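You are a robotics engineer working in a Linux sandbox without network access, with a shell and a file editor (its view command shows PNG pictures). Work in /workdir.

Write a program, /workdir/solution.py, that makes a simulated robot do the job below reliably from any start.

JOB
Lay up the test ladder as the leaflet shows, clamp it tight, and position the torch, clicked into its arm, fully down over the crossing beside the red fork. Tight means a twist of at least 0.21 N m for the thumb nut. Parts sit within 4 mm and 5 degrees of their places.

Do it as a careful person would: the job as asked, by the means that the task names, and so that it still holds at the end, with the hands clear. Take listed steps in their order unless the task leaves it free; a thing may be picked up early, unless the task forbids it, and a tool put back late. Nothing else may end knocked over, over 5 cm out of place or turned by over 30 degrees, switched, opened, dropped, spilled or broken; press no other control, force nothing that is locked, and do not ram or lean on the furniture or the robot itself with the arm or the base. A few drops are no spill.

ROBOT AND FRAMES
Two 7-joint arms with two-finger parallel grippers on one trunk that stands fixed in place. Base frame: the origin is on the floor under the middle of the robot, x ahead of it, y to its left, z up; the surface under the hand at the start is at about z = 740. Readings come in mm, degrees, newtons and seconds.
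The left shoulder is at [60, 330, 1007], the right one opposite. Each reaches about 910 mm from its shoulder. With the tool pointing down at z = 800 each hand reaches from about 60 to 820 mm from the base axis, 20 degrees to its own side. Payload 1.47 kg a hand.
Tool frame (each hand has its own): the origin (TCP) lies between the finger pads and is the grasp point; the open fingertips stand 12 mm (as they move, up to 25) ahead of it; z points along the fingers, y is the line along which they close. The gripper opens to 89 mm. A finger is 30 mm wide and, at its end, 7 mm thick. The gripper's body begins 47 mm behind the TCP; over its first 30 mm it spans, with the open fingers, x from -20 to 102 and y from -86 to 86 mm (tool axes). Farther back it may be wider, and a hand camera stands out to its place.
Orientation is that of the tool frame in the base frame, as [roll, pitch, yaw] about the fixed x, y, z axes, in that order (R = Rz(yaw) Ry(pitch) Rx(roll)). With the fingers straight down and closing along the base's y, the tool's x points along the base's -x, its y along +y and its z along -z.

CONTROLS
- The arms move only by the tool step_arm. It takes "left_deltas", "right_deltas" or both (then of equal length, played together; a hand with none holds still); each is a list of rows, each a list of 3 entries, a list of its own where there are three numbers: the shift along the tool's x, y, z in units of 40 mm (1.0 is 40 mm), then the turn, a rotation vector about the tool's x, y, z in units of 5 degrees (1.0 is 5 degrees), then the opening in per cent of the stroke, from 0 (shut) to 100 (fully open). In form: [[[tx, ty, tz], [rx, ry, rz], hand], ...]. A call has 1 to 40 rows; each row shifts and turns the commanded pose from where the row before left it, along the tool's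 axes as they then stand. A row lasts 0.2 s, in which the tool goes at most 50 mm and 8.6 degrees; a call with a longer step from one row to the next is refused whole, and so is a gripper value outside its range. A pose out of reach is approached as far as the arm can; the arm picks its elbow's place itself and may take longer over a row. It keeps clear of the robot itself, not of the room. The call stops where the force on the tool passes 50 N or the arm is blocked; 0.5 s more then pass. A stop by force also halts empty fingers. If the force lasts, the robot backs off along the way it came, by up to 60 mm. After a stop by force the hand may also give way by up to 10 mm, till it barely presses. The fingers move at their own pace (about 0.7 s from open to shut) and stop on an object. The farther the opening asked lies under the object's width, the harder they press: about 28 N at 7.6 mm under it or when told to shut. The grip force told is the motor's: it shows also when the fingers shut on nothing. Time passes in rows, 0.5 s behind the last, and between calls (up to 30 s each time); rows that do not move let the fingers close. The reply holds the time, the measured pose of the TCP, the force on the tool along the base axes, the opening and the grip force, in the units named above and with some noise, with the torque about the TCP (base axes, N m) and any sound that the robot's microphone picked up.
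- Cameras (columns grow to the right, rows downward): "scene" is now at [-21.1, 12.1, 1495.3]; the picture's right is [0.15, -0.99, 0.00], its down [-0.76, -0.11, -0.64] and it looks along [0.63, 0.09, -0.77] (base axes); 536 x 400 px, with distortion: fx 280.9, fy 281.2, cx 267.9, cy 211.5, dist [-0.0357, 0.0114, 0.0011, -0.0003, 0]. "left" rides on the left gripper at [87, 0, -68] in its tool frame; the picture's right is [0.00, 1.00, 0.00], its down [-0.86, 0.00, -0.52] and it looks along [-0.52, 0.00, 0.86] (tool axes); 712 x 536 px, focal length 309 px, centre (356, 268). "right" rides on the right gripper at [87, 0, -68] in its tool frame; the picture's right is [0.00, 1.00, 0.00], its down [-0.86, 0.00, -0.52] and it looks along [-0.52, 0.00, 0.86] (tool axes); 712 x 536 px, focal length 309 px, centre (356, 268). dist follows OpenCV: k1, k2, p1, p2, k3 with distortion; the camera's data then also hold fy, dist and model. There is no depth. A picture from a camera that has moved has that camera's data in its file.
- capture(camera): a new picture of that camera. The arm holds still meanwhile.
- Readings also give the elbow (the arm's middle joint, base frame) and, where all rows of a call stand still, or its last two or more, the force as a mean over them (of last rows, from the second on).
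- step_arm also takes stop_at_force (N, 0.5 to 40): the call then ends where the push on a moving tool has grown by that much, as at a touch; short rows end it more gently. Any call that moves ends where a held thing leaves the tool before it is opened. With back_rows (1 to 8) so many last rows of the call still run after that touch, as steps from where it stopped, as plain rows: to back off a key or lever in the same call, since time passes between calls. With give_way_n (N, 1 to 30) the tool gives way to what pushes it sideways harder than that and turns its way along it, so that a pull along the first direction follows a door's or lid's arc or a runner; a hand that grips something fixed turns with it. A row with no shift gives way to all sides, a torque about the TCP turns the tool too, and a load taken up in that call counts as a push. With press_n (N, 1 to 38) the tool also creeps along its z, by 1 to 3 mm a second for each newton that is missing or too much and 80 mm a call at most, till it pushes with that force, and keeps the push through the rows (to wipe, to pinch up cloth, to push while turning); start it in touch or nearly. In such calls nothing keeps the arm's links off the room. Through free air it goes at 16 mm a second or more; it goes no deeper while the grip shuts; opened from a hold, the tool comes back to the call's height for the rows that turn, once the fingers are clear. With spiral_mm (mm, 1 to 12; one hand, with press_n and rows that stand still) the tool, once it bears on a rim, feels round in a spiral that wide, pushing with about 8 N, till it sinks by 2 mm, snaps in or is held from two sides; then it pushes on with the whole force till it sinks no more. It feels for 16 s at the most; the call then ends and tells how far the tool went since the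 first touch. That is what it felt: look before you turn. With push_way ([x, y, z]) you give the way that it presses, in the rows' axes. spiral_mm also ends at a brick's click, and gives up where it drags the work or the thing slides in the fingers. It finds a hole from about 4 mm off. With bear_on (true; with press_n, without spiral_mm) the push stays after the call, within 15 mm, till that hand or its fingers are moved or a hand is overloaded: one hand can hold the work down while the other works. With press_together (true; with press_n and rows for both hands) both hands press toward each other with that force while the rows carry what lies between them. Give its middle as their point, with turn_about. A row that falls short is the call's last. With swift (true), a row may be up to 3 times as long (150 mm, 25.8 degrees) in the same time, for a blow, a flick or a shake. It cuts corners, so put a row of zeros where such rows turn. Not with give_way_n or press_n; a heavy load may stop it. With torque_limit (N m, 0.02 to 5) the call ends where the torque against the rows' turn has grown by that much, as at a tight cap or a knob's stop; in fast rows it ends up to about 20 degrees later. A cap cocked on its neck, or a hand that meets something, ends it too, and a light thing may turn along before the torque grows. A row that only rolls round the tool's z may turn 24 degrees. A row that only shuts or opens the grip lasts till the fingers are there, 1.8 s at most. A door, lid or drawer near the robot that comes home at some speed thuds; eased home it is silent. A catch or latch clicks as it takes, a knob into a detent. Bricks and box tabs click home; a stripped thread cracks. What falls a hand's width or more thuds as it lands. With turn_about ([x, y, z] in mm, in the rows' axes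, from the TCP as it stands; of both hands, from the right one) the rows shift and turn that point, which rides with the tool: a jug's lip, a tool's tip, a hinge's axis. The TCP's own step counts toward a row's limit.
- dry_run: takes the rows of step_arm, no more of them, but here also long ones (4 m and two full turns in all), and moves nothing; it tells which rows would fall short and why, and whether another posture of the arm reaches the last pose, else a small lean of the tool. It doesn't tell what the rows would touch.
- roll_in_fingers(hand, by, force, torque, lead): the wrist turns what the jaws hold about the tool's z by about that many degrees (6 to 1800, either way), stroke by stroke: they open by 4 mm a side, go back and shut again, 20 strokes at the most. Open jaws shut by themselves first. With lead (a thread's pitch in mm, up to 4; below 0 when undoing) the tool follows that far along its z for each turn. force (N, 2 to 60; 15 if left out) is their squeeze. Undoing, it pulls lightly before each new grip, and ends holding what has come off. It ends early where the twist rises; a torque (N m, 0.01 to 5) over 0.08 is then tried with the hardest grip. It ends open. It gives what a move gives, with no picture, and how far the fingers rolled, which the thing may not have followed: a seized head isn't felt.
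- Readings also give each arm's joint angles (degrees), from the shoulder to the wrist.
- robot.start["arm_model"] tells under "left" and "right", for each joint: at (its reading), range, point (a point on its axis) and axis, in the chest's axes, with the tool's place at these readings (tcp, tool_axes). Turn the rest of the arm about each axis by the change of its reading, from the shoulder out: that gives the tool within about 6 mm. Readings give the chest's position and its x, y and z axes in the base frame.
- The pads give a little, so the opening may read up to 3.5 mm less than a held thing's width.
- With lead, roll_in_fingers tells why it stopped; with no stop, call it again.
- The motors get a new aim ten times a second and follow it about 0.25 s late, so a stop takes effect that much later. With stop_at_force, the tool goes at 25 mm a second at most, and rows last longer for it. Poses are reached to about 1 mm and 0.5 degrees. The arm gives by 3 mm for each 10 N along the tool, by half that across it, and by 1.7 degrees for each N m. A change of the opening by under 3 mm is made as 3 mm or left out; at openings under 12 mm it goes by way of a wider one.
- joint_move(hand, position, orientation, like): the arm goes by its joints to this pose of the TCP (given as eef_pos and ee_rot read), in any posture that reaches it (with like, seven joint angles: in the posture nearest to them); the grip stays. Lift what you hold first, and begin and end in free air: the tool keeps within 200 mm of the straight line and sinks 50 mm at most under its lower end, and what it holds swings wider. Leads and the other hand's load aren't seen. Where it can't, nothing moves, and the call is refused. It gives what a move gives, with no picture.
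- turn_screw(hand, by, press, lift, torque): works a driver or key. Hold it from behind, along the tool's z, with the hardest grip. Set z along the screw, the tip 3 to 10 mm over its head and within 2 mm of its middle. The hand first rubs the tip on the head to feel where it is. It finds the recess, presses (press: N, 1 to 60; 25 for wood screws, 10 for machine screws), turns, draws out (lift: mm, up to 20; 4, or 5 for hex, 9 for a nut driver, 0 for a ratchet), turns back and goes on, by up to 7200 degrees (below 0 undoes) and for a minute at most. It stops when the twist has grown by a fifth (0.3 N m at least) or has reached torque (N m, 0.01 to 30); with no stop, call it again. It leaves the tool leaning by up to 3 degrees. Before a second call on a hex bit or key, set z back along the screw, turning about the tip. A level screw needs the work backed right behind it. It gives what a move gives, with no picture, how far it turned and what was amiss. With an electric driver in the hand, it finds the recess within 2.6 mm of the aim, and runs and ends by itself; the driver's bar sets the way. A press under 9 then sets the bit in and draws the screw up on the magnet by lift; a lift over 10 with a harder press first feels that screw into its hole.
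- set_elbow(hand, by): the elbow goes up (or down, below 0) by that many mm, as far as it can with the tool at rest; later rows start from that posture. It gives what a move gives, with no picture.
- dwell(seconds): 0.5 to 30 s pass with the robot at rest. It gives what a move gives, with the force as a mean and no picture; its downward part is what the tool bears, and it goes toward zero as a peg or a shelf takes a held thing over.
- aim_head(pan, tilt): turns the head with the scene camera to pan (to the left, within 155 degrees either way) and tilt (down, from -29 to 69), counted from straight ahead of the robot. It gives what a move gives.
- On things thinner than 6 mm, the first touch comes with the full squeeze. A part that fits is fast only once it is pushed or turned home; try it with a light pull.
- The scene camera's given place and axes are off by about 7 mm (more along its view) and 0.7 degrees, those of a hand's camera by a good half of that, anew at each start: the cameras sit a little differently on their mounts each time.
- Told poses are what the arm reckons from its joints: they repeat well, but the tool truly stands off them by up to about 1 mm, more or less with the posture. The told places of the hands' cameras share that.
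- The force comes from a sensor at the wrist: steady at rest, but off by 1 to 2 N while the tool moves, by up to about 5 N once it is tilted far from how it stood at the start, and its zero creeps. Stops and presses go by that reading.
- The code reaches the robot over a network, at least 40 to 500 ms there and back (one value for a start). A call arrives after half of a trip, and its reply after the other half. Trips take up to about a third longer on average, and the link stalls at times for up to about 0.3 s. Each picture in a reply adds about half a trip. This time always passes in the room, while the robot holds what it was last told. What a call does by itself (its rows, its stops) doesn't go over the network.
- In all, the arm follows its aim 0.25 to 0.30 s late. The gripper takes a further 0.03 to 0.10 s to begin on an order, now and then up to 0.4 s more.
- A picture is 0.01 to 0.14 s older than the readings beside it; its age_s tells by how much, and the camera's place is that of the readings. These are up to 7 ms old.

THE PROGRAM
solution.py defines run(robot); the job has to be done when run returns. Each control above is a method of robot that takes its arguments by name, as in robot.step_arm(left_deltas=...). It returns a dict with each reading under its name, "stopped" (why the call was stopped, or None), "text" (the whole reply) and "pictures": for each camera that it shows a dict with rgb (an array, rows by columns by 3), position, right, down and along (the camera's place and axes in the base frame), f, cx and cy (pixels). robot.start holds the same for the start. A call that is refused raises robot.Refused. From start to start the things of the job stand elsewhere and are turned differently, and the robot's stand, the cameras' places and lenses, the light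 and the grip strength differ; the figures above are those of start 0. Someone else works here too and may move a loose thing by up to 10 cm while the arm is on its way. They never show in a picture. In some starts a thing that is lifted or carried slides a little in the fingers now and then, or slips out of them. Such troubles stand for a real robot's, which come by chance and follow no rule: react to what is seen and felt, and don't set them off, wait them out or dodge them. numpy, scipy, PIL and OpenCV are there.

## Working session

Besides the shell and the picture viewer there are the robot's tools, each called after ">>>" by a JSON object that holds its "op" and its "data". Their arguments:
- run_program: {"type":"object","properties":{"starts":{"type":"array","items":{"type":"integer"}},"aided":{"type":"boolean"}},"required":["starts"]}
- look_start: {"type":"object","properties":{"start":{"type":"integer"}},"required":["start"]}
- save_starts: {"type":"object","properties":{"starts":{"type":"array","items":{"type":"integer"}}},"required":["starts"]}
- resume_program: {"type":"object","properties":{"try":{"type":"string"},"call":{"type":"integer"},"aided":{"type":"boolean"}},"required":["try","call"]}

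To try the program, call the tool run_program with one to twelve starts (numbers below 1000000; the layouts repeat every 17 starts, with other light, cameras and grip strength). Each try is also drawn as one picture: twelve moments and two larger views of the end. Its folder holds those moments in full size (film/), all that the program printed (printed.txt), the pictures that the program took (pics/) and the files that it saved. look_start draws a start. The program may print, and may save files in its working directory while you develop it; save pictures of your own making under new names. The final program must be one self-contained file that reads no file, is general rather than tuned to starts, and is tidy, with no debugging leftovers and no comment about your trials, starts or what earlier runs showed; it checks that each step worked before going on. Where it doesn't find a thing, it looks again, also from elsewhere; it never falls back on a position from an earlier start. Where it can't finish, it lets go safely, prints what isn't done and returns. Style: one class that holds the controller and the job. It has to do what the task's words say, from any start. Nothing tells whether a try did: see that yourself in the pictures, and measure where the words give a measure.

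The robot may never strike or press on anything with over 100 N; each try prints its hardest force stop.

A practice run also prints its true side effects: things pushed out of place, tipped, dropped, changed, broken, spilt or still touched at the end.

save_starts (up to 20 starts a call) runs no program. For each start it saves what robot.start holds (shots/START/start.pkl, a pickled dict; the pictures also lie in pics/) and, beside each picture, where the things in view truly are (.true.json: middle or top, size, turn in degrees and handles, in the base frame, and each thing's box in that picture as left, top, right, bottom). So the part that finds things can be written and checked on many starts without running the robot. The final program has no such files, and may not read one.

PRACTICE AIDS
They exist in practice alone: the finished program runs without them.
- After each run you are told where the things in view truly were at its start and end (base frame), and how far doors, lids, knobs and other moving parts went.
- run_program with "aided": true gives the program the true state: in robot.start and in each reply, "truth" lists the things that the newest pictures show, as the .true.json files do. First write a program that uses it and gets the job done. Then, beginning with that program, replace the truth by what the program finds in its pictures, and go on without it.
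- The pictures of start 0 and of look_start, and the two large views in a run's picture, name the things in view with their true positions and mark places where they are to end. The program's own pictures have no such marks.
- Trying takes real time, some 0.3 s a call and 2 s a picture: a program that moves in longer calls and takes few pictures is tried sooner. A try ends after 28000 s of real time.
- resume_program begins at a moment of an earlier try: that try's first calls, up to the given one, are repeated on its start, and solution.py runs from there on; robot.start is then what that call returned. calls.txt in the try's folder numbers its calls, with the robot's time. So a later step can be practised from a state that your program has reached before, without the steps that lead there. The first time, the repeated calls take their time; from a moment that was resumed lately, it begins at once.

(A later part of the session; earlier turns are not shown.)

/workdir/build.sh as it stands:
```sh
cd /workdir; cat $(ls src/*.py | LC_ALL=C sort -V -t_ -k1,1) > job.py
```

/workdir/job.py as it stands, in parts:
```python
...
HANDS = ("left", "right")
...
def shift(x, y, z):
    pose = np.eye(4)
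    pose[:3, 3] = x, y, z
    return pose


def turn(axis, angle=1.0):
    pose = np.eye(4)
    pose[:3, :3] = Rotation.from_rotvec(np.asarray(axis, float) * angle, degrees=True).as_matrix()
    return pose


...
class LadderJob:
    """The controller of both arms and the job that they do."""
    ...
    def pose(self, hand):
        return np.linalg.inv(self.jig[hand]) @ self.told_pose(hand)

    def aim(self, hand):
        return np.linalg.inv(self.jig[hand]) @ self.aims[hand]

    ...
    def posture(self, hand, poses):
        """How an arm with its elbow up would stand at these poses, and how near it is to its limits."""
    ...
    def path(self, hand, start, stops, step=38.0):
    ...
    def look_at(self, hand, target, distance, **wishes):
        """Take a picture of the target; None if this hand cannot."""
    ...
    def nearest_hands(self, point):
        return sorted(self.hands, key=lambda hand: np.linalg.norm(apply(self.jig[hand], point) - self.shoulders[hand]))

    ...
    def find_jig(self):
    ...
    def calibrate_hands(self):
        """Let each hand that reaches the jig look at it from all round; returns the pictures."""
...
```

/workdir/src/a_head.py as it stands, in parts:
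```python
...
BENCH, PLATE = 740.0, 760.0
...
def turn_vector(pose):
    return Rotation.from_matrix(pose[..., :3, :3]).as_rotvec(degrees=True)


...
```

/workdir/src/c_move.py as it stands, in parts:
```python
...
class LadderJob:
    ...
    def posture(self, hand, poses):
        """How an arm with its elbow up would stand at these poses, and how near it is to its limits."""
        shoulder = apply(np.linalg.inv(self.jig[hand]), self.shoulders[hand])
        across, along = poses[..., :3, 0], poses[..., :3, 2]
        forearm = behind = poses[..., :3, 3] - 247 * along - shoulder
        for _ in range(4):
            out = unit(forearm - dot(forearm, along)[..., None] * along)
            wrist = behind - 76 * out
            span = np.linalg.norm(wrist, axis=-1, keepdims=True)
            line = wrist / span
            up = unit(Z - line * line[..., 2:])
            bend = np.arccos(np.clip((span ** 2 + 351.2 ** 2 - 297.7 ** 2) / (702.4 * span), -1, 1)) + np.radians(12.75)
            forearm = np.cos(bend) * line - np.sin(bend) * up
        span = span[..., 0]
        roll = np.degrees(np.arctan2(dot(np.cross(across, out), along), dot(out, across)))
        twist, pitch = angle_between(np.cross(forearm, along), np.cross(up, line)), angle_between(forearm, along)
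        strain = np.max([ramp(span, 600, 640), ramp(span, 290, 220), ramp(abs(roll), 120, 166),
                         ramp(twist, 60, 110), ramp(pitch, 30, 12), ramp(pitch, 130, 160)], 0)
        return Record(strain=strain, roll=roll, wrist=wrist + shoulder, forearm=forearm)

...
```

```bash
cd /workdir; cat lay.py; cat mont.py; cat t2.py; cat solution.py | head -60
```

```text
import json,glob,numpy as np
def things(s):
    T=[]
    for c in ('scene','left','right'):
        for t in json.load(open(f'shots/{s}/pics/000_{c}.true.json'))['things']:
            if not any(u['name']==t['name'] and np.linalg.norm(np.array(u['centre'])-t['centre'])<2 for u in T): T.append(t)
    return T
if __name__=='__main__':
  for s in range(17):
    T=things(s)
    st=[t for t in T if 'strap' in t['name']]
    O=np.array([st[0]['centre'][0]+4.1,st[0]['centre'][1]-266,0]) if st else np.zeros(3)
    print('==',s,'O',O[:2],'strapyaw',st[0]['yaw'] if st else None)
    for nm in ('pin','nut','long','short','rung','strap','torch'):
        L=[t for t in T if nm in t['name']]
        if nm=='rung': L=[t for t in L if not(abs(t['centre'][2]-756)<1 and abs(t['yaw'])<12 and t['tilt']==0)]
        print('  ',nm,len([t for t in T if nm in t['name']]),' | '.join(f"{np.round(np.array(t['centre'])-O).astype(int).tolist()} y{t['yaw']:.0f} t{t['tilt']}" for t in L))
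    o=set(t['name'] for t in T if not any(n in t['name'] for n in ('pin','nut','long','short','rung','strap','torch')))
    if o: print('   other',o)
import sys,cv2,numpy as np
def mont(files,out,cols=3,scale=1.0,labels=None):
    ims=[cv2.imread(f) if isinstance(f,str) else f for f in files]
    h=max(i.shape[0] for i in ims);w=max(i.shape[1] for i in ims)
    rows=(len(ims)+cols-1)//cols
    M=np.zeros((rows*h,cols*w,3),np.uint8)
    for k,i in enumerate(ims):
        i=i.copy()
        if labels: cv2.putText(i,str(labels[k]),(5,20),0,0.7,(0,255,255),2)
        M[k//cols*h:k//cols*h+i.shape[0],k%cols*w:k%cols*w+i.shape[1]]=i
    if scale!=1: M=cv2.resize(M,None,fx=scale,fy=scale,interpolation=cv2.INTER_AREA if scale<1 else cv2.INTER_CUBIC)
    cv2.imwrite(out,M)
if __name__=='__main__':
    mont(sys.argv[4:],sys.argv[1],int(sys.argv[2]),float(sys.argv[3]),labels=[f.split('/')[-1][:10] for f in sys.argv[4:]])
from job import *
import job,pickle,time
from lay import things
for s in range(37):
    d=pickle.load(open(f'shots/{s}/start.pkl','rb'));st=[t for t in things(s) if 'strap' in t['name']][0]['centre'];O=np.array([st[0]+4.1,st[1]-266,0])
    J=LadderJob(Record(start=d)); t=time.time()
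    log=[];c=J.calibrate
    def cc(h,v,r):
        x=c(h,v,r);log.append((h,round(x,2)));J.v=v[0];return x
    J.calibrate=cc
    J.find_jig(); v=J.v
    L=shades(v.rgb[::2,::2])
    print(s,log,np.round(J.jig['left'][:3,3]-O,1),np.round(turn_vector(J.jig['left']),1),'bal',np.round(v.balance,2),'plate',np.round([np.median(l[v.tint==GREY])-b for l,b in zip(L,v.balance)],2),'rail',np.round([np.median(l[v.tint==BLUE])-b for l,b in zip(L,v.balance)],2),round(time.time()-t,1))
import sys; sys.path.insert(0,'/workdir')
from lib1 import *
import time,os
def run(robot):
    print('T0',time.time(),os.getpid(),os.cpu_count())
    T=robot.start['truth']; T=T['things'] if isinstance(T,dict) else T
    s=[t for t in T if 'strap' in t['name']][0]['centre']
    d=D(robot,(s[0]+4.1,s[1]-266)); h='right'
    O=d.O
    gap={444:16,494:30,544:44}[int(round(O[0]))]
    d.z(h,1020); d.move(h,O+[-40,-260,1020],Rz(-90)@DOWN,gap=gap,pad=3)
    for dep in (2,5,8,11,13,15,18,22,30,40,48,54,60,66,72):
        a=np.arccos((gap/2-9)/55); tip=-29.9+55*np.sin(a)
        ext=gap/2+20 if dep<42 else 75
        x0=44-ext-4
        d.move(h,O+[x0,-260,951-dep+tip],pad=1)
        d.move(h,O+[50,-260,951-dep+tip],step=2.5,stop_at_force=2)
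        q=d.meas(h)[0]-O
        print('PROBE',gap,dep,'ext',round(44-q[0]-gap/2,1),'dep',round(951+tip-q[2],1),d.last['right_ft_force'],d.last['right_finger_gap'])
        d.move(h,O+[x0,-260,951-dep+tip])
    print('T1',time.time())
```

View /workdir/start0/pics/000_scene.png

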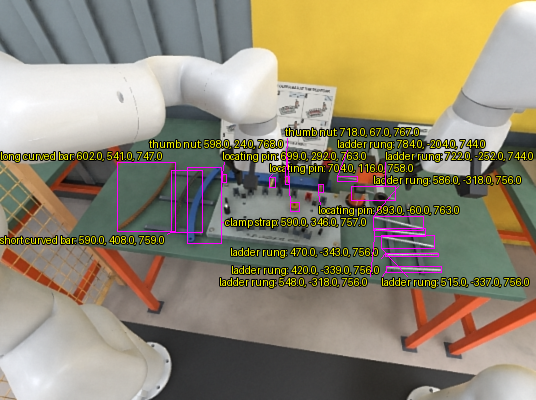

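```bash
cd /workdir; python3 lay.py; ls shots/0 shots/0/pics; head -c 1500 shots/0/pics/*scene.true.json
```

```text
== 0 O [594.1  80. ] strapyaw 0.0
   pin 4 [110, 36, 758] y-125 t49 | [175, 209, 763] y152 t0 | [105, 212, 763] y-24 t0 | [99, -140, 763] y153 t0
   nut 2 [4, -56, 768] y118 t0 | [124, -13, 767] y43 t5
   long 1 [8, 461, 747] y169 t0
   short 1 [-4, 328, 759] y0 t0
   rung 7 [128, -332, 744] y-15 t0 | [190, -284, 744] y-2 t0
   strap 1 [-4, 266, 757] y0 t0
   torch 0 
== 1 O [ 394.1 -220. ] strapyaw 0.0
   pin 4 [200, 339, 763] y53 t0 | [-148, 165, 763] y103 t0 | [-169, -88, 763] y-133 t0 | [181, 75, 763] y56 t0
   nut 2 [161, -331, 748] y120 t0 | [160, -259, 748] y167 t0
   long 1 [-4, 385, 759] y0 t0
   short 1 [-4, 328, 759] y0 t0
   rung 7 [-174, -341, 754] y2 t7 | [98, -407, 744] y-8 t0
   strap 1 [-4, 266, 757] y0 t0
   torch 0 
== 2 O [544.1 130. ] strapyaw 0.0
   pin 4 [109, 162, 763] y61 t0 | [111, -30, 758] y-57 t49 | [170, 182, 763] y24 t0 | [195, -64, 763] y-93 t0
   nut 2 [43, 250, 748] y65 t0 | [-9, 134, 768] y70 t0
   long 1 [-28, 450, 752] y-10 t12
   short 1 [-4, 328, 759] y0 t0
   rung 7 [156, -300, 744] y12 t0
   strap 1 [-4, 266, 757] y0 t0
   torch 0 
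== 3 O [494.1 581. ] strapyaw 0.0
   pin 4 [111, -121, 758] y-123 t49 | [175, 94, 763] y-57 t0 | [156, -225, 763] y-100 t0 | [103, 17, 763] y-54 t0
   nut 2 [-22, -36, 768] y123 t0 | [28, 60, 768] y53 t0
   long 1 [-4, 384, 759] y0 t0
   short 1 [-65, 466, 747] y-170 t0
   rung 7 [-172, -316, 752] y-6 t6 | [191, -338, 744] y-32 t0
   strap 1 [-4, 266, 757] y0 t0
   torch 0 
== 4 O [494.1 130. ] strapyaw 0.0
   pin 4 [179, 444, 763] y43 t0 | [106, 34, 763] y84 t0 | [-179, 2, 747] y91 t90 | [-34, 219, 763] y-115 t0
   nut 2 [-19, -16, 768] y104 t0 | [-93, -166, 768] y136 t0
   long 1 [-4, 385, 759] y0 t0
   short 1 [-4, 328, 759] y0 t0
   rung 7 [149, -402, 744] y-26 t0
   strap 1 [-4, 266, 757] y0 t0
   torch 0 
== 5 O [444.1 130. ] strapyaw 0.0
   pin 4 [-44, 220, 763] y-169 t0 | [151, 216, 763] y-165 t0 | [170, -108, 763] y-180 t0 | [98, 94, 763] y-91 t0
   nut 2 [-173, -54, 748] y68 t0 | [-58, 116, 768] y-112 t0
   long 1 [12, 448, 756] y-165 t9
   short 1 [-4, 328, 759] y0 t0
   rung 7 [-47, -334, 753] y4 t7 | [103, -405, 744] y-7 t0 | [11, -419, 756] y-20 t0 | [162, -373, 744] y20 t0
   strap 1 [-4, 266, 757] y0 t0
   torch 0 
== 6 O [544.1 180. ] strapyaw 0.0
   pin 4 [175, 189, 763] y-41 t0 | [111, -170, 758] y-22 t49 | [104, 155, 763] y81 t0 | [-44, 246, 747] y2 t90
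   nut 2 [-2, -135, 768] y73 t0 | [-118, 11, 768] y166 t0
   long 1 [-4, 385, 759] y0 t0
   short 1 [-4, 328, 759] y0 t0
   rung 7 [-171, -315, 752] y4 t6 | [-46, -309, 751] y1 t5 | [179, -390, 744] y-5 t0
   strap 1 [-4, 266, 757] y0 t0
   torch 0 
== 7 O [444.1 130. ] strapyaw 0.0
   pin 4 [111, 178, 758] y-122 t49 | [220, -122, 763] y178 t0 | [151, -287, 763] y175 t0 | [-169, -7, 763] y-82 t0
   nut 2 [-49, -123, 768] y46 t0 | [-69, -51, 768] y-143 t0
   long 1 [-14, 402, 759] y-175 t0
   short 1 [-4, 328, 759] y0 t0
   rung 7 [117, -406, 744] y-10 t0
   strap 1 [-4, 266, 757] y0 t0
   torch 0 
== 8 O [494.1  30. ] strapyaw 0.0
   pin 4 [106, -13, 763] y33 t0 | [155, -263, 763] y124 t0 | [175, -52, 763] y-120 t0 | [141, 45, 765] y-90 t0
   nut 2 [4, -11, 768] y71 t0 | [215, -208, 748] y-82 t0
   long 1 [29, 435, 754] y-178 t25
   short 1 [-4, 328, 759] y0 t0
   rung 7 [169, -420, 744] y23 t0
   strap 1 [-4, 266, 757] y0 t0
   torch 0 
== 9 O [444.1 531. ] strapyaw 0.0
   pin 4 [208, 53, 763] y-77 t0 | [111, 156, 763] y-100 t0 | [103, -2, 763] y4 t0 | [147, -247, 763] y-126 t0
   nut 2 [8, -154, 768] y45 t0 | [25, 55, 768] y98 t0
   long 1 [2, 492, 747] y155 t0
   short 1 [-37, 343, 757] y-2 t23
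   rung 7 [-182, -401, 753] y-9 t7 | [-125, -315, 752] y-8 t6 | [188, -355, 744] y30 t0
   strap 1 [-4, 266, 757] y0 t0
   torch 0 
== 10 O [494.1 130. ] strapyaw 0.0
   pin 4 [105, 26, 763] y153 t0 | [-151, -25, 763] y-24 t0 | [204, 154, 763] y-173 t0 | [252, -206, 763] y25 t0
   nut 2 [-20, -80, 768] y-155 t0 | [-30, 86, 768] y151 t0
   long 1 [-4, 385, 759] y0 t0
   short 1 [-4, 328, 759] y0 t0
   rung 7 [125, -387, 744] y-2 t0
   strap 1 [-4, 266, 757] y0 t0
   torch 0 
== 11 O [594.1 132. ] strapyaw 0.0
   pin 4 [-70, 241, 747] y-5 t90 | [101, 8, 763] y-23 t0 | [183, 71, 763] y107 t0 | [108, 192, 763] y-120 t0
   nut 2 [-27, -71, 768] y166 t0 | [118, -218, 753] y74 t45
   long 1 [57, 464, 747] y-174 t0
   short 1 [-4, 326, 759] y0 t0
   rung 7 [108, -423, 744] y-10 t0
   strap 1 [-4, 266, 757] y0 t0
   torch 0 
== 12 O [544.1  31. ] strapyaw 0.0
   pin 4 [110, 17, 763] y145 t0 | [171, 162, 763] y-136 t0 | [170, 7, 763] y81 t0 | [109, 150, 763] y94 t0
   nut 2 [15, 13, 768] y94 t0 | [-166, -38, 748] y-32 t0
   long 1 [79, 443, 754] y175 t23
   short 1 [-4, 327, 759] y0 t0
   rung 7 [114, -418, 744] y161 t180
   strap 1 [-4, 266, 757] y0 t0
   torch 0 
== 13 O [444.1 130. ] strapyaw 0.0
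   pin 4 [188, 216, 763] y85 t0 | [196, -157, 763] y133 t0 | [212, -245, 763] y113 t0 | [-159, 50, 763] y-80 t0
   nut 2 [128, -225, 748] y-106 t0 | [229, -200, 748] y15 t0
   long 1 [-4, 385, 759] y0 t0
   short 1 [-3, 486, 747] y165 t0
   rung 7 [-175, -339, 753] y-8 t7 | [112, -432, 744] y3 t0 | [155, -365, 744] y-4 t0
   strap 1 [-4, 266, 757] y0 t0
   torch 0 
== 14 O [544.1 231. ] strapyaw 0.0
   pin 4 [111, 15, 758] y22 t49 | [-163, 90, 763] y70 t0 | [195, 43, 763] y-167 t0 | [206, -178, 763] y138 t0
   nut 2 [33, -41, 768] y-157 t0 | [75, 247, 748] y-76 t180
   long 1 [73, 387, 756] y178 t25
   short 1 [-54, 324, 759] y-180 t0
   rung 7 [-172, -414, 756] y-13 t0 | [-116, -339, 753] y0 t7 | [-85, -324, 752] y-1 t6 | [197, -320, 744] y-3 t0
   strap 1 [-4, 266, 757] y0 t0
   torch 0 
== 15 O [595.1 103. ] strapyaw 0.0
   pin 4 [-28, 194, 763] y76 t0 | [99, -87, 763] y46 t0 | [109, 183, 763] y-176 t0 | [-176, 9, 763] y107 t0
   nut 2 [45, 2, 768] y-106 t0 | [-4, -147, 768] y-96 t0
   long 1 [-5, 362, 759] y0 t0
   short 1 [-55, 443, 747] y-171 t0
   rung 7 [-85, -360, 753] y-1 t7 | [159, -356, 744] y-19 t0
   strap 1 [-4, 266, 757] y0 t0
   torch 0 
== 16 O [444.1 330. ] strapyaw 0.0
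   pin 4 [204, -115, 763] y-42 t0 | [224, 108, 763] y1 t0 | [211, -12, 763] y60 t0 | [-146, -8, 763] y136 t0
   nut 2 [21, -13, 768] y-114 t0 | [14, -348, 754] y132 t57
   long 1 [7, 458, 753] y-160 t14
   short 1 [-4, 328, 759] y0 t0
   rung 7 [-199, -435, 744] y-180 t180 | [-85, -334, 753] y-1 t7 | [-5, -342, 754] y3 t7 | [138, -337, 744] y2 t0
   strap 1 [-4, 266, 757] y0 t0
   torch 0 
shots/0:
pics
start.pkl

shots/0/pics:
000_left.json
000_left.png
000_left.true.json
000_right.json
000_right.png
000_right.true.json
000_scene.json
000_scene.png
000_scene.true.json
{"time_s": 0.0, "things": [{"name": "locating pin", "centre": [704.0, 116.0, 758.0], "size": [14.0, 14.0, 46.0], "yaw": -125.0, "tilt": 49, "foot_top_z": [735.0, 780.0], "box": [269, 177, 275, 187]}, {"name": "locating pin", "centre": [769.0, 289.0, 763.0], "size": [14.0, 14.0, 46.0], "yaw": 152.0, "tilt": 0, "foot_top_z": [740.0, 786.0]}, {"name": "locating pin", "centre": [699.0, 292.0, 763.0], "size": [14.0, 14.0, 46.0], "yaw": -24.0, "tilt": 0, "foot_top_z": [740.0, 786.0], "box": [222, 174, 226, 182]}, {"name": "locating pin", "centre": [693.0, -60.0, 763.0], "size": [14.0, 14.0, 46.0], "yaw": 153.0, "tilt": 0, "foot_top_z": [740.0, 786.0], "box": [318, 184, 323, 192]}, {"name": "long curved bar", "centre": [602.0, 541.0, 747.0], "size": [346.0, 44.0, 14.0], "yaw": 169.0, "tilt": 0, "foot_top_z": [740.0, 754.0], "box": [117, 162, 175, 231]}, {"name": "short curved bar", "centre": [590.0, 408.0, 759.0], "size": [285.0, 38.0, 14.0], "yaw": 0.0, "tilt": 0, "foot_top_z": [752.0, 766.0], "box": [171, 170, 202, 232]}, {"name": "ladder rung", "centre": [420.0, -339.0, 756.0], "size": [8.0, 155.0, 8.0], "yaw": 5.0, "tilt": 0, "foot_top_z": [752.0, 760.0], "box": [386, 266, 441, 272]}, {"name": "ladder rung",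 "centre": [470.0, -343.0, 756.0], "size": [8.0, 155.0, 8.0], "yaw": 9.0, "tilt": 0, "foot_top_z": [752.0, 760.0], "box": [385, 253, 438, 256]}, {"name": "ladder rung", "centre": [515.0, -337.0, 756.0], "size": [8.0, 155.0, 8.0], "yaw": -5.0, "tilt": 0, "foot_top_z": [752.0, 
```

```bash
cd /workdir; cat > src/e_survey.py <<'EOF'

    def survey(self):
        """Look over the bench round the jig, each place from two sides; returns the pictures."""
        views, places = [], [np.array([x, y, BENCH + 10]) for x, y in SURVEY_PLACES]
        for place in sorted(places, key=lambda place: self.hands.index(self.nearest_hands(place)[0])):
            own = []
            for hand in self.nearest_hands(place) * 2:
                view = self.look_at(hand, place, 230, insist=0.6, apart_from=own) if len(own) < 2 else None
                own += [view] if view else []
                view = self.look_at(hand, place, 230, insist=0.6, apart_from=own) if len(own) == 1 else None
                own += [view] if view else []
            views += own
        return views
EOF
cat >> src/a_head.py <<'EOF'

SURVEY_PLACES = ((-150, 0), (-30, 400), (170, 330), (170, 80), (170, -170), (160, -370), (-90, -380))
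EOF
cat > dev.py <<'EOF'
"""Development wrapper: logs, keeps pictures and truth."""
import sys, time, pickle, traceback
sys.path.insert(0, '/workdir')
import numpy as np, cv2
import job
from job import *

def pack(view):
    d = {k: v for k, v in vars(view).items() if k not in ('rgb', 'maps', 'depth', 'tint')}
    d['png'] = cv2.imencode('.png', view.rgb)[1]
    return d

def unpack(d):
    v = Record(**{k: x for k, x in d.items() if k != 'png'})
    v.rgb = cv2.imdecode(d['png'], 1); v.maps = {}
    return v

class Spy:
    def __init__(self, robot):
        self._r = robot; self.start = robot.start; self.Refused = robot.Refused
        self.n = 0; self.truth = robot.start.get('truth'); self.t = robot.start.get('time', 0); self.npic = 0
        self.f = open('log.txt', 'w', buffering=1)
    def log(self, *a):
        print(f'[{self.n} t={self.t:.0f} cpu={time.process_time():.0f}]', *a, file=self.f)
    def __getattr__(self, name):
        fn = getattr(self._r, name)
        def call(**k):
            r = fn(**k); self.n += 1
            self.t = r.get('time', self.t)
            if name == 'capture': self.truth = r.get('truth'); self.npic += 1
            if r.get('stopped') or r.get('heard'):
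                self.log('  ', name, 'stopped:', r.get('stopped'), 'heard:', r.get('heard'))
            return r
        return call
EOF
cat > solution.py <<'EOF'
import sys; sys.path.insert(0,'/workdir')
from dev import *
def run(robot):
    spy=Spy(robot); J=LadderJob(spy); kept=[]
    look=J.look
    def lk(hand):
        v=look(hand); v.truth=spy.truth; kept.append(v); spy.log('pic',len(kept)-1,hand,np.round(v.pose[:3,3]),np.round(v.pose[:3,2],2),'J',robot_j(hand)); return v
    robot_j=lambda h: np.round(J.readings[h+'_joint angles']).astype(int).tolist()
    J.look=lk
    cal=J.calibrate
    def cc(h,v,r):
        x=cal(h,v,r); spy.log('cal',h,len(v),round(x,2),np.round(J.jig[h][:3,3],1),np.round(turn_vector(J.jig[h]),2),np.round(J.mounts[h][:3,3],1),np.round(turn_vector(J.mounts[h]),2)); return x
    J.calibrate=cc
    try:
        J.find_jig(); J.calibrate_hands(); spy.log('hands',J.hands); J.survey()
    except Exception:
        spy.log(traceback.format_exc()); print('FAILED')
    spy.log('end')
    pickle.dump(dict(views=[pack(v) for v in kept],jig=J.jig,mounts=J.mounts,hands=J.hands,start={k:v for k,v in robot.start.items() if k!='pictures'}),open('views.pkl','wb'))
EOF
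sh build.sh; python3 -c "import job"
```

```text
(no output)
```

>>> {"op": "run_program", "data": {"starts": [0,1,3], "aided": true}}

```text
start 0: the program ran to its end; ended at 16 s after 3 calls; force stops 0; side effects: none; picture: runs/017_start0/film.png
truly, at the start (base frame, mm): locating pin middle [704.0, 116.0, 758.0], turned -125.0 degrees; locating pin middle [769.0, 289.0, 763.0], turned 152.0 degrees; locating pin middle [699.0, 292.0, 763.0], turned -24.0 degrees; locating pin middle [693.0, -60.0, 763.0], turned 153.0 degrees; long curved bar middle [602.0, 541.0, 747.0], turned 169.0 degrees; short curved bar middle [590.0, 408.0, 759.0], turned 0.0 degrees; ladder rung middle [420.0, -339.0, 756.0], turned 5.0 degrees; ladder rung middle [470.0, -343.0, 756.0], turned 9.0 degrees; ladder rung middle [515.0, -337.0, 756.0], turned -5.0 degrees; ladder rung middle [548.0, -318.0, 756.0], turned -1.0 degrees; ladder rung middle [586.0, -318.0, 756.0], turned -10.0 degrees; ladder rung middle [722.0, -252.0, 744.0], turned -15.0 degrees; ladder rung middle [784.0, -204.0, 744.0], turned -2.0 degrees; clamp strap middle [590.0, 346.0, 757.0], turned 0.0 degrees; thumb nut middle [598.0, 24.0, 768.0], turned 118.0 degrees; thumb nut middle [718.0, 67.0, 767.0], turned 43.0 degrees
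truly, at the end (base frame, mm): locating pin middle [704.0, 116.0, 758.0], turned -125.0 degrees; locating pin middle [769.0, 289.0, 763.0], turned 152.0 degrees; locating pin middle [699.0, 292.0, 763.0], turned -24.0 degrees; locating pin middle [693.0, -60.0, 763.0], turned 153.0 degrees; long curved bar middle [602.0, 541.0, 747.0], turned 169.0 degrees; short curved bar middle [590.0, 408.0, 759.0], turned 0.0 degrees; ladder rung middle [420.0, -339.0, 756.0], turned 5.0 degrees; ladder rung middle [470.0, -343.0, 756.0], turned 9.0 degrees; ladder rung middle [515.0, -337.0, 756.0], turned -5.0 degrees; ladder rung middle [548.0, -318.0, 756.0], turned -1.0 degrees; ladder rung middle [586.0, -318.0, 756.0], turned -10.0 degrees; ladder rung middle [722.0, -252.0, 744.0], turned -15.0 degrees; ladder rung middle [784.0, -204.0, 744.0], turned -2.0 degrees; clamp strap middle [590.0, 346.0, 757.0], turned 0.0 degrees; thumb nut middle [598.0, 24.0, 768.0], turned 118.0 degrees; thumb nut middle [718.0, 67.0, 767.0], turned 43.0 degrees
FAILED

start 1: the program ran to its end; ended at 12 s after 3 calls; force stops 0; side effects: none; picture: runs/017_start1/film.png
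truly, at the start (base frame, mm): locating pin middle [594.0, 119.0, 763.0], turned 53.0 degrees; locating pin middle [246.0, -55.0, 763.0], turned 103.0 degrees; locating pin middle [225.0, -308.0, 763.0], turned -133.0 degrees; locating pin middle [575.0, -145.0, 763.0], turned 56.0 degrees; long curved bar middle [390.0, 165.0, 759.0], turned 0.0 degrees; short curved bar middle [390.0, 108.0, 759.0], turned 0.0 degrees; ladder rung middle [220.0, -561.0, 754.0], turned 2.0 degrees; ladder rung middle [264.0, -606.0, 756.0], turned -4.0 degrees; ladder rung middle [306.0, -618.0, 756.0], turned -6.0 degrees; ladder rung middle [352.0, -612.0, 756.0], turned -6.0 degrees; ladder rung middle [384.0, -628.0, 756.0], turned 0.0 degrees; ladder rung middle [422.0, -624.0, 756.0], turned -1.0 degrees; ladder rung middle [492.0, -627.0, 744.0], turned -8.0 degrees; clamp strap middle [390.0, 46.0, 757.0], turned 0.0 degrees; thumb nut middle [555.0, -551.0, 748.0], turned 120.0 degrees; thumb nut middle [554.0, -479.0, 748.0], turned 167.0 degrees
truly, at the end (base frame, mm): locating pin middle [594.0, 119.0, 763.0], turned 53.0 degrees; locating pin middle [246.0, -55.0, 763.0], turned 103.0 degrees; locating pin middle [225.0, -308.0, 763.0], turned -133.0 degrees; locating pin middle [575.0, -145.0, 763.0], turned 56.0 degrees; long curved bar middle [390.0, 165.0, 759.0], turned 0.0 degrees; short curved bar middle [390.0, 108.0, 759.0], turned 0.0 degrees; ladder rung middle [220.0, -561.0, 754.0], turned 2.0 degrees; ladder rung middle [264.0, -606.0, 756.0], turned -4.0 degrees; ladder rung middle [306.0, -618.0, 756.0], turned -6.0 degrees; ladder rung middle [352.0, -612.0, 756.0], turned -6.0 degrees; ladder rung middle [384.0, -628.0, 756.0], turned 0.0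 degrees; ladder rung middle [422.0, -624.0, 756.0], turned -1.0 degrees; ladder rung middle [492.0, -627.0, 744.0], turned -8.0 degrees; clamp strap middle [390.0, 46.0, 757.0], turned 0.0 degrees; thumb nut middle [555.0, -551.0, 748.0], turned 120.0 degrees; thumb nut middle [554.0, -479.0, 748.0], turned 167.0 degrees
FAILED

start 3: the program ran to its end; ended at 9 s after 2 calls; force stops 0; side effects: none; picture: runs/017_start3/film.png
truly, at the start (base frame, mm): locating pin middle [605.0, 460.0, 758.0], turned -123.0 degrees; locating pin middle [669.0, 675.0, 763.0], turned -57.0 degrees; locating pin middle [650.0, 356.0, 763.0], turned -100.0 degrees; locating pin middle [597.0, 598.0, 763.0], turned -54.0 degrees; long curved bar middle [490.0, 965.0, 759.0], turned 0.0 degrees; short curved bar middle [429.0, 1047.0, 747.0], turned -170.0 degrees; ladder rung middle [322.0, 265.0, 752.0], turned -6.0 degrees; ladder rung middle [379.0, 147.0, 756.0], turned 3.0 degrees; ladder rung middle [411.0, 147.0, 756.0], turned -4.0 degrees; ladder rung middle [447.0, 158.0, 756.0], turned 3.0 degrees; ladder rung middle [491.0, 155.0, 756.0], turned -3.0 degrees; ladder rung middle [527.0, 156.0, 756.0], turned -4.0 degrees; ladder rung middle [685.0, 243.0, 744.0], turned -32.0 degrees; clamp strap middle [490.0, 847.0, 757.0], turned 0.0 degrees; thumb nut middle [472.0, 545.0, 768.0], turned 123.0 degrees; thumb nut middle [522.0, 641.0, 768.0], turned 53.0 degrees
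truly, at the end (base frame, mm): locating pin middle [605.0, 460.0, 758.0], turned -123.0 degrees; locating pin middle [669.0, 675.0, 763.0], turned -57.0 degrees; locating pin middle [650.0, 356.0, 763.0], turned -100.0 degrees; locating pin middle [597.0, 598.0, 763.0], turned -54.0 degrees; long curved bar middle [490.0, 965.0, 759.0], turned 0.0 degrees; short curved bar middle [429.0, 1047.0, 747.0], turned -170.0 degrees; ladder rung middle [322.0, 265.0, 752.0], turned -6.0 degrees; ladder rung middle [379.0, 147.0, 756.0], turned 3.0 degrees; ladder rung middle [411.0, 147.0, 756.0], turned -4.0 degrees; ladder rung middle [447.0, 158.0, 756.0], turned 3.0 degrees; ladder rung middle [491.0, 155.0, 756.0], turned -3.0 degrees; ladder rung middle [527.0, 156.0, 756.0], turned -4.0 degrees; ladder rung middle [685.0, 243.0, 744.0], turned -32.0 degrees; clamp strap middle [490.0, 847.0, 757.0], turned 0.0 degrees; thumb nut middle [472.0, 545.0, 768.0], turned 123.0 degrees; thumb nut middle [522.0, 641.0, 768.0], turned 53.0 degrees
FAILED
```

```bash
cd /workdir; for s in 0 1 3; do cat runs/017_start$s/log.txt; cat runs/017_start$s/calls.txt | cut -c1-300; done
```

```text
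[0 t=0 cpu=3] cal left 1 0.91 [ 5.901e+02  8.190e+01 -5.000e-01] [ 0.01 -0.02  0.19] [ 0.   0.  -0.1] [ 0.34 -0.04 -0.02]
[3 t=16 cpu=7] Traceback (most recent call last):
  File "solution.py", line 15, in run
    J.find_jig(); J.calibrate_hands(); spy.log('hands',J.hands); J.survey()
                  ~~~~~~~~~~~~~~~~~^^
  File "/workdir/job.py", line 741, in calibrate_hands
    view = self.look_at(hand, centre, 235, direction=direction, insist=0.3, roll=side * roll, apart_from=own[-1:])
  File "/workdir/job.py", line 665, in look_at
    self.park(other_hand(hand))
    ~~~~~~~~~^^^^^^^^^^^^^^^^^^
  File "/workdir/job.py", line 610, in park
    self.move(hand, *(stops or [shift(0, 0, 80) @ self.aim(hand), goal]))
    ~~~~~~~~~^^^^^^^^^^^^^^^^^^^^^^^^^^^^^^^^^^^^^^^^^^^^^^^^^^^^^^^^^^^^
  File "/workdir/job.py", line 529, in move
    raise RuntimeError(f"the {hand} hand fell short of its goal")
RuntimeError: the right hand fell short of its goal

[3 t=16 cpu=7] end
1 6.4 s step_arm
2 14.6 s step_arm
3 15.7 s step_arm
[0 t=0 cpu=3] cal left 1 0.89 [ 3.948e+02 -2.206e+02 -1.000e-01] [ 0.02 -0.01 -0.36] [-0.1 -0.  -0. ] [ 0.5  -0.44 -0.07]
[3 t=12 cpu=3] Traceback (most recent call last):
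  File "solution.py", line 15, in run
    J.find_jig(); J.calibrate_hands(); spy.log('hands',J.hands); J.survey()
                  ~~~~~~~~~~~~~~~~~^^
  File "/workdir/job.py", line 741, in calibrate_hands
    view = self.look_at(hand, centre, 235, direction=direction, insist=0.3, roll=side * roll, apart_from=own[-1:])
  File "/workdir/job.py", line 665, in look_at
    self.park(other_hand(hand))
    ~~~~~~~~~^^^^^^^^^^^^^^^^^^
  File "/workdir/job.py", line 610, in park
    self.move(hand, *(stops or [shift(0, 0, 80) @ self.aim(hand), goal]))
    ~~~~~~~~~^^^^^^^^^^^^^^^^^^^^^^^^^^^^^^^^^^^^^^^^^^^^^^^^^^^^^^^^^^^^
  File "/workdir/job.py", line 529, in move
    raise RuntimeError(f"the {hand} hand fell short of its goal")
RuntimeError: the right hand fell short of its goal

[3 t=12 cpu=3] end
1 6.9 s step_arm
2 7.7 s step_arm
3 11.5 s step_arm
[0 t=0 cpu=3] cal left 1 0.89 [486.9 582.7   3.5] [ 0.   -0.01 -0.14] [ 0.1 -0.2  0.3] [ 0.18 -0.01 -0.01]
[2 t=9 cpu=3] Traceback (most recent call last):
  File "solution.py", line 15, in run
    J.find_jig(); J.calibrate_hands(); spy.log('hands',J.hands); J.survey()
                  ~~~~~~~~~~~~~~~~~^^
  File "/workdir/job.py", line 741, in calibrate_hands
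    view = self.look_at(hand, centre, 235, direction=direction, insist=0.3, roll=side * roll, apart_from=own[-1:])
  File "/workdir/job.py", line 665, in look_at
    self.park(other_hand(hand))
    ~~~~~~~~~^^^^^^^^^^^^^^^^^^
  File "/workdir/job.py", line 610, in park
    self.move(hand, *(stops or [shift(0, 0, 80) @ self.aim(hand), goal]))
    ~~~~~~~~~^^^^^^^^^^^^^^^^^^^^^^^^^^^^^^^^^^^^^^^^^^^^^^^^^^^^^^^^^^^^
  File "/workdir/job.py", line 529, in move
    raise RuntimeError(f"the {hand} hand fell short of its goal")
RuntimeError: the right hand fell short of its goal

[2 t=9 cpu=3] end
1 8.0 s step_arm
2 9.1 s step_arm
```

```bash
cd /workdir; python3 - <<'EOF'
import re
s=open('dev.py').read()
s=s.replace("""        self.f = open('log.txt', 'w', buffering=1)""","""        self.f = open('log.txt', 'w', buffering=1); self.g = open('trace.txt', 'w', buffering=1)
        np.set_printoptions(suppress=True, linewidth=200)""")
s=s.replace("""            if r.get('stopped')""","""            if name != 'capture':
                brief = {a: (len(b) if a.endswith('deltas') else b) for a, b in k.items()}
                h = k.get('hand') or ('left' if 'left_deltas' in k else 'right')
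                if name == 'dry_run': print(self.n, name, brief, r['text'][:300].replace('\\n', ' | '), file=self.g)
                else: print(self.n, f't={self.t:.1f}', name, brief, *[r.get(h + a) for a in ('_eef_pos', '_ee_rot', '_ft_force', '_finger_gap', '_joint angles')], [(a, b) for a, b in r.items() if b and not a.startswith(('left_', 'right_', 'chest', 'head', 'text', 'time', 'truth', 'pictures'))], file=self.g)
            if r.get('stopped')""")
open('dev.py','w').write(s)
EOF
cat > t3.py <<'EOF'
from job import *
import pickle
np.set_printoptions(suppress=True,linewidth=200,precision=1)
d=pickle.load(open('shots/3/start.pkl','rb'))
J=LadderJob(Record(start=d)); J.find_jig()
hand='right';side=-1
goal = np.linalg.inv(J.jig[hand]) @ shift(270, 470 * side, 1080) @ turn(Z, 100 * side) @ turn(Y, 180)
a=J.posture(hand,goal);print(a, J.posture(hand,J.aim(hand)), d['right_joint angles'],d['right_eef_pos'])
P=J.path(hand,J.aim(hand),[goal]);a=J.posture(hand,P);print(a.roll,a.strain)
EOF
python3 t3.py
```

```text
namespace(strain=np.float64(0.0), roll=np.float64(113.69760346320804), wrist=array([ -277.4, -1011.2,  1323.6]), forearm=array([ 0.8, -0.6, -0. ])) namespace(strain=np.float64(0.26285328951529957), roll=np.float64(132.09125131770378), wrist=array([-146.1, -603.9, 1313.4]), forearm=array([ 0.7,  0.7, -0.2])) [43.9, 2.6, 4.1, 97.0, -0.2, 80.4, -131.9] [390.0, 35.5, 1069.9]
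[ 136.   140.4  145.3  150.7  156.6  162.9  169.6  176.7 -175.7 -167.9 -159.6 -151.1 -142.2 -133.  -123.6 -113.8 -103.9  -93.7  -83.3  -72.6  -61.9  -51.   -39.9  -28.8  -17.7   -6.6    4.4   15.2
   25.9   36.3   46.3   56.    65.2   73.9   82.1   89.7   96.7  103.   108.7  113.7] [0.3 0.4 0.6 0.7 0.8 0.9 1.  1.  1.  1.  0.9 0.7 0.5 0.3 0.1 0.  0.  0.  0.  0.  0.  0.  0.  0.  0.  0.  0.  0.  0.  0.  0.  0.  0.  0.  0.  0.  0.  0.  0.  0. ]
```

View /workdir/runs/017_start3/film.png

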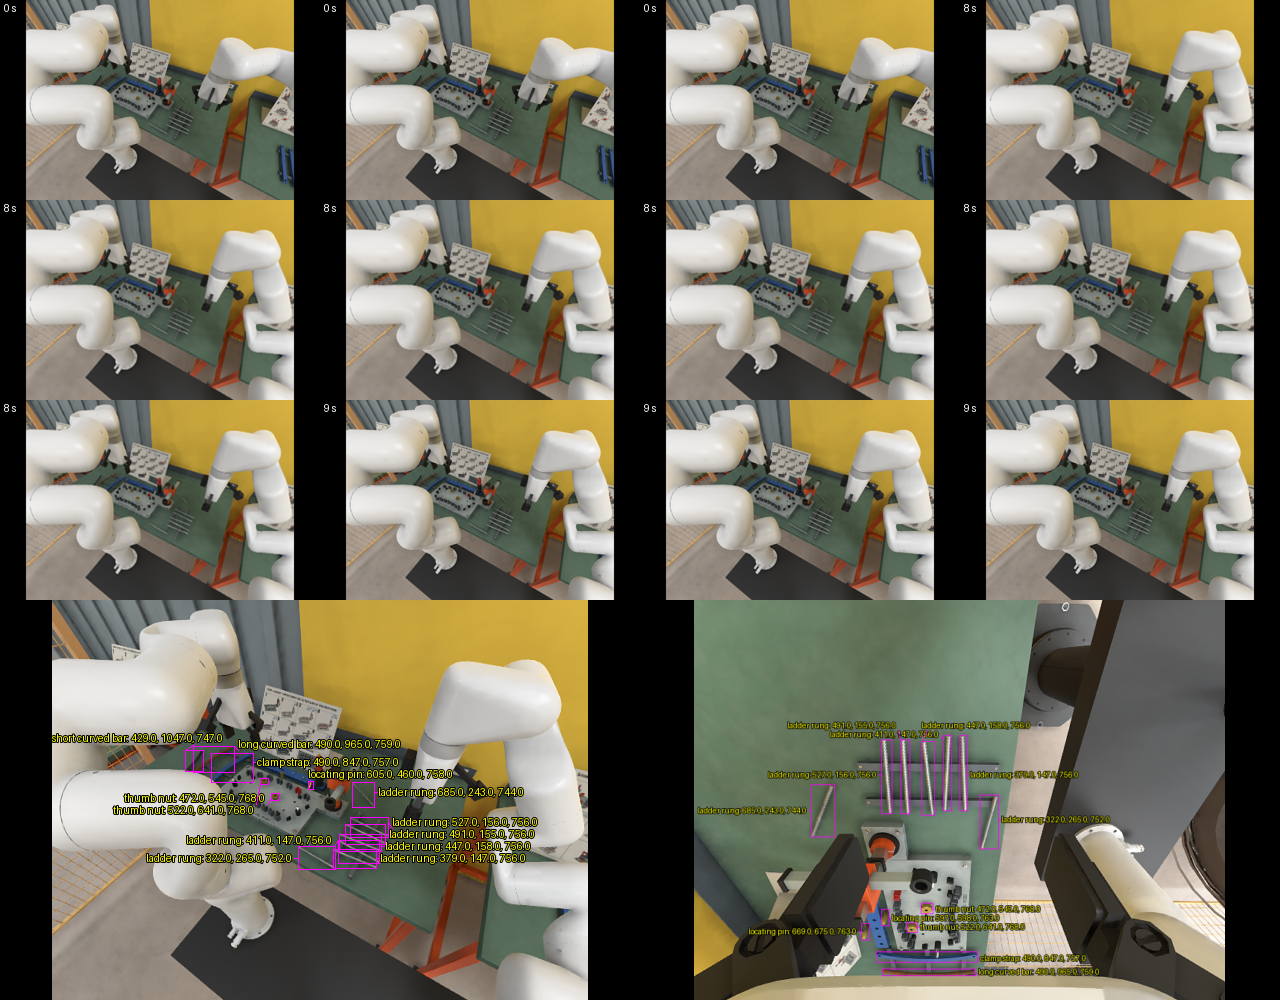

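```bash
cd /workdir; sed -i 's/roll = np.degrees(np.arctan2(dot(np.cross(across, out), along), dot(out, across)))/roll = np.degrees(np.arctan2(dot(np.cross(out, across), along), dot(out, across)))/' src/c_move.py; sh build.sh
cat > t3.py <<'EOF'
from job import *
import pickle
np.set_printoptions(suppress=True,linewidth=200,precision=1)
for s in range(17):
  d=pickle.load(open(f'shots/{s}/start.pkl','rb'))
  J=LadderJob(Record(start=d))
  print(s,[(round(float(J.posture(h,J.aim(h)).roll)),d[h+'_joint angles'][6],np.round(d[h+'_eef_pos']).tolist()) for h in HANDS])
print(d['arm_model']['left']['axis'][6],d['arm_model']['left']['tool_axes'],d['arm_model']['left']['range'])
for hand,side in (('left',1),('right',-1)):
  goal = shift(270, 470 * side, 1080) @ turn(Z, 100 * side) @ turn(Y, 180)
  P=J.path(hand,J.aim(hand),[goal]);a=J.posture(hand,P);print(a.roll,a.strain)
EOF
python3 t3.py
```

```text
0 [(150, -150.1, [450.0, 108.0, 1023.0]), (-165, -139.4, [396.0, -239.0, 1113.0])]
1 [(135, -131.3, [458.0, -72.0, 1022.0]), (146, 139.6, [357.0, -532.0, 1096.0])]
2 [(146, -142.1, [373.0, 122.0, 1101.0]), (-155, -141.0, [436.0, -154.0, 1057.0])]
3 [(-148, 143.5, [372.0, 523.0, 1112.0]), (-132, -131.9, [390.0, 36.0, 1070.0])]
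4 [(157, -153.3, [431.0, 169.0, 1074.0]), (-146, -139.2, [372.0, -123.0, 1098.0])]
5 [(169, -134.5, [471.0, 251.0, 1009.0]), (-159, -140.7, [423.0, -187.0, 1018.0])]
6 [(154, -137.1, [339.0, 196.0, 1112.0]), (-152, -150.1, [445.0, -124.0, 1023.0])]
7 [(153, -141.3, [442.0, 138.0, 1065.0]), (-165, -139.2, [394.0, -242.0, 1071.0])]
8 [(146, -140.3, [541.0, 3.0, 1016.0]), (-170, -139.4, [374.0, -273.0, 1102.0])]
9 [(-149, 138.1, [376.0, 518.0, 1096.0]), (-139, -137.9, [462.0, 16.0, 1071.0])]
10 [(152, -148.9, [446.0, 122.0, 1048.0]), (-172, -136.0, [413.0, -284.0, 1071.0])]
11 [(152, -148.9, [446.0, 125.0, 1057.0]), (-152, -138.1, [348.0, -179.0, 1108.0])]
12 [(151, -150.7, [449.0, 116.0, 1048.0]), (178, 154.5, [388.0, -341.0, 1068.0])]
13 [(156, -148.4, [434.0, 160.0, 1044.0]), (-170, -148.4, [454.0, -258.0, 1021.0])]
14 [(159, -143.1, [422.0, 190.0, 1016.0]), (-144, -141.3, [379.0, -99.0, 1072.0])]
15 [(144, -140.8, [380.0, 97.0, 1064.0]), (-167, -139.7, [383.0, -260.0, 1113.0])]
16 [(162, -137.7, [408.0, 220.0, 1081.0]), (-151, -149.7, [498.0, -86.0, 1097.0])]
[-0.0008, 0.0008, 1.0] [[-1.0, -0.0027, -0.0008], [-0.0027, 1.0, -0.0008], [0.0008, -0.0008, -1.0]] [[-175.0, 175.0], [-116.0, 118.0], [-175.0, 175.0], [-3.0, 181.0], [-175.0, 175.0], [-95.0, 178.0], [-175.0, 175.0]]
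[ 159.2  155.7  152.   148.1  143.9  139.6  135.   130.2  125.2  120.   114.7  109.1  103.4   97.6   91.6   85.5   79.2   72.8   66.3   59.7   53.    46.2   39.3   32.3   25.3   18.2   11.1    3.9
   -3.3  -10.6  -17.8  -25.1  -32.4  -39.7  -46.9  -54.2  -61.4  -68.7  -75.8  -83.   -90.1  -97.1 -104.1 -111.  -117.8 -124.5 -131.2 -137.8 -144.2 -150.6 -156.8 -163.  -169.  -174.9  179.4  173.8
  168.3  163.   157.8  152.9  148.1  143.4  139.   134.8  130.7  126.9  123.2  119.8  116.7  113.7] [0.9 0.8 0.7 0.6 0.5 0.4 0.3 0.2 0.1 0.  0.  0.  0.  0.  0.  0.  0.  0.  0.  0.  0.  0.  0.  0.  0.  0.  0.  0.  0.  0.  0.  0.  0.  0.  0.  0.  0.  0.  0.  0.  0.  0.  0.  0.  0.  0.1 0.2 0.4 0.5
 0.7 0.8 0.9 1.  1.  1.  1.  1.  0.9 0.8 0.7 0.6 0.5 0.4 0.3 0.2 0.1 0.1 0.  0.  0. ]
[-148.1 -144.7 -140.8 -136.7 -132.4 -128.2 -124.3 -120.8 -118.  -116.  -114.6 -113.9 -113.6 -113.6 -113.7 -113.7] [0.6 0.5 0.5 0.4 0.3 0.2 0.1 0.  0.  0.  0.  0.  0.  0.  0.  0. ]
```

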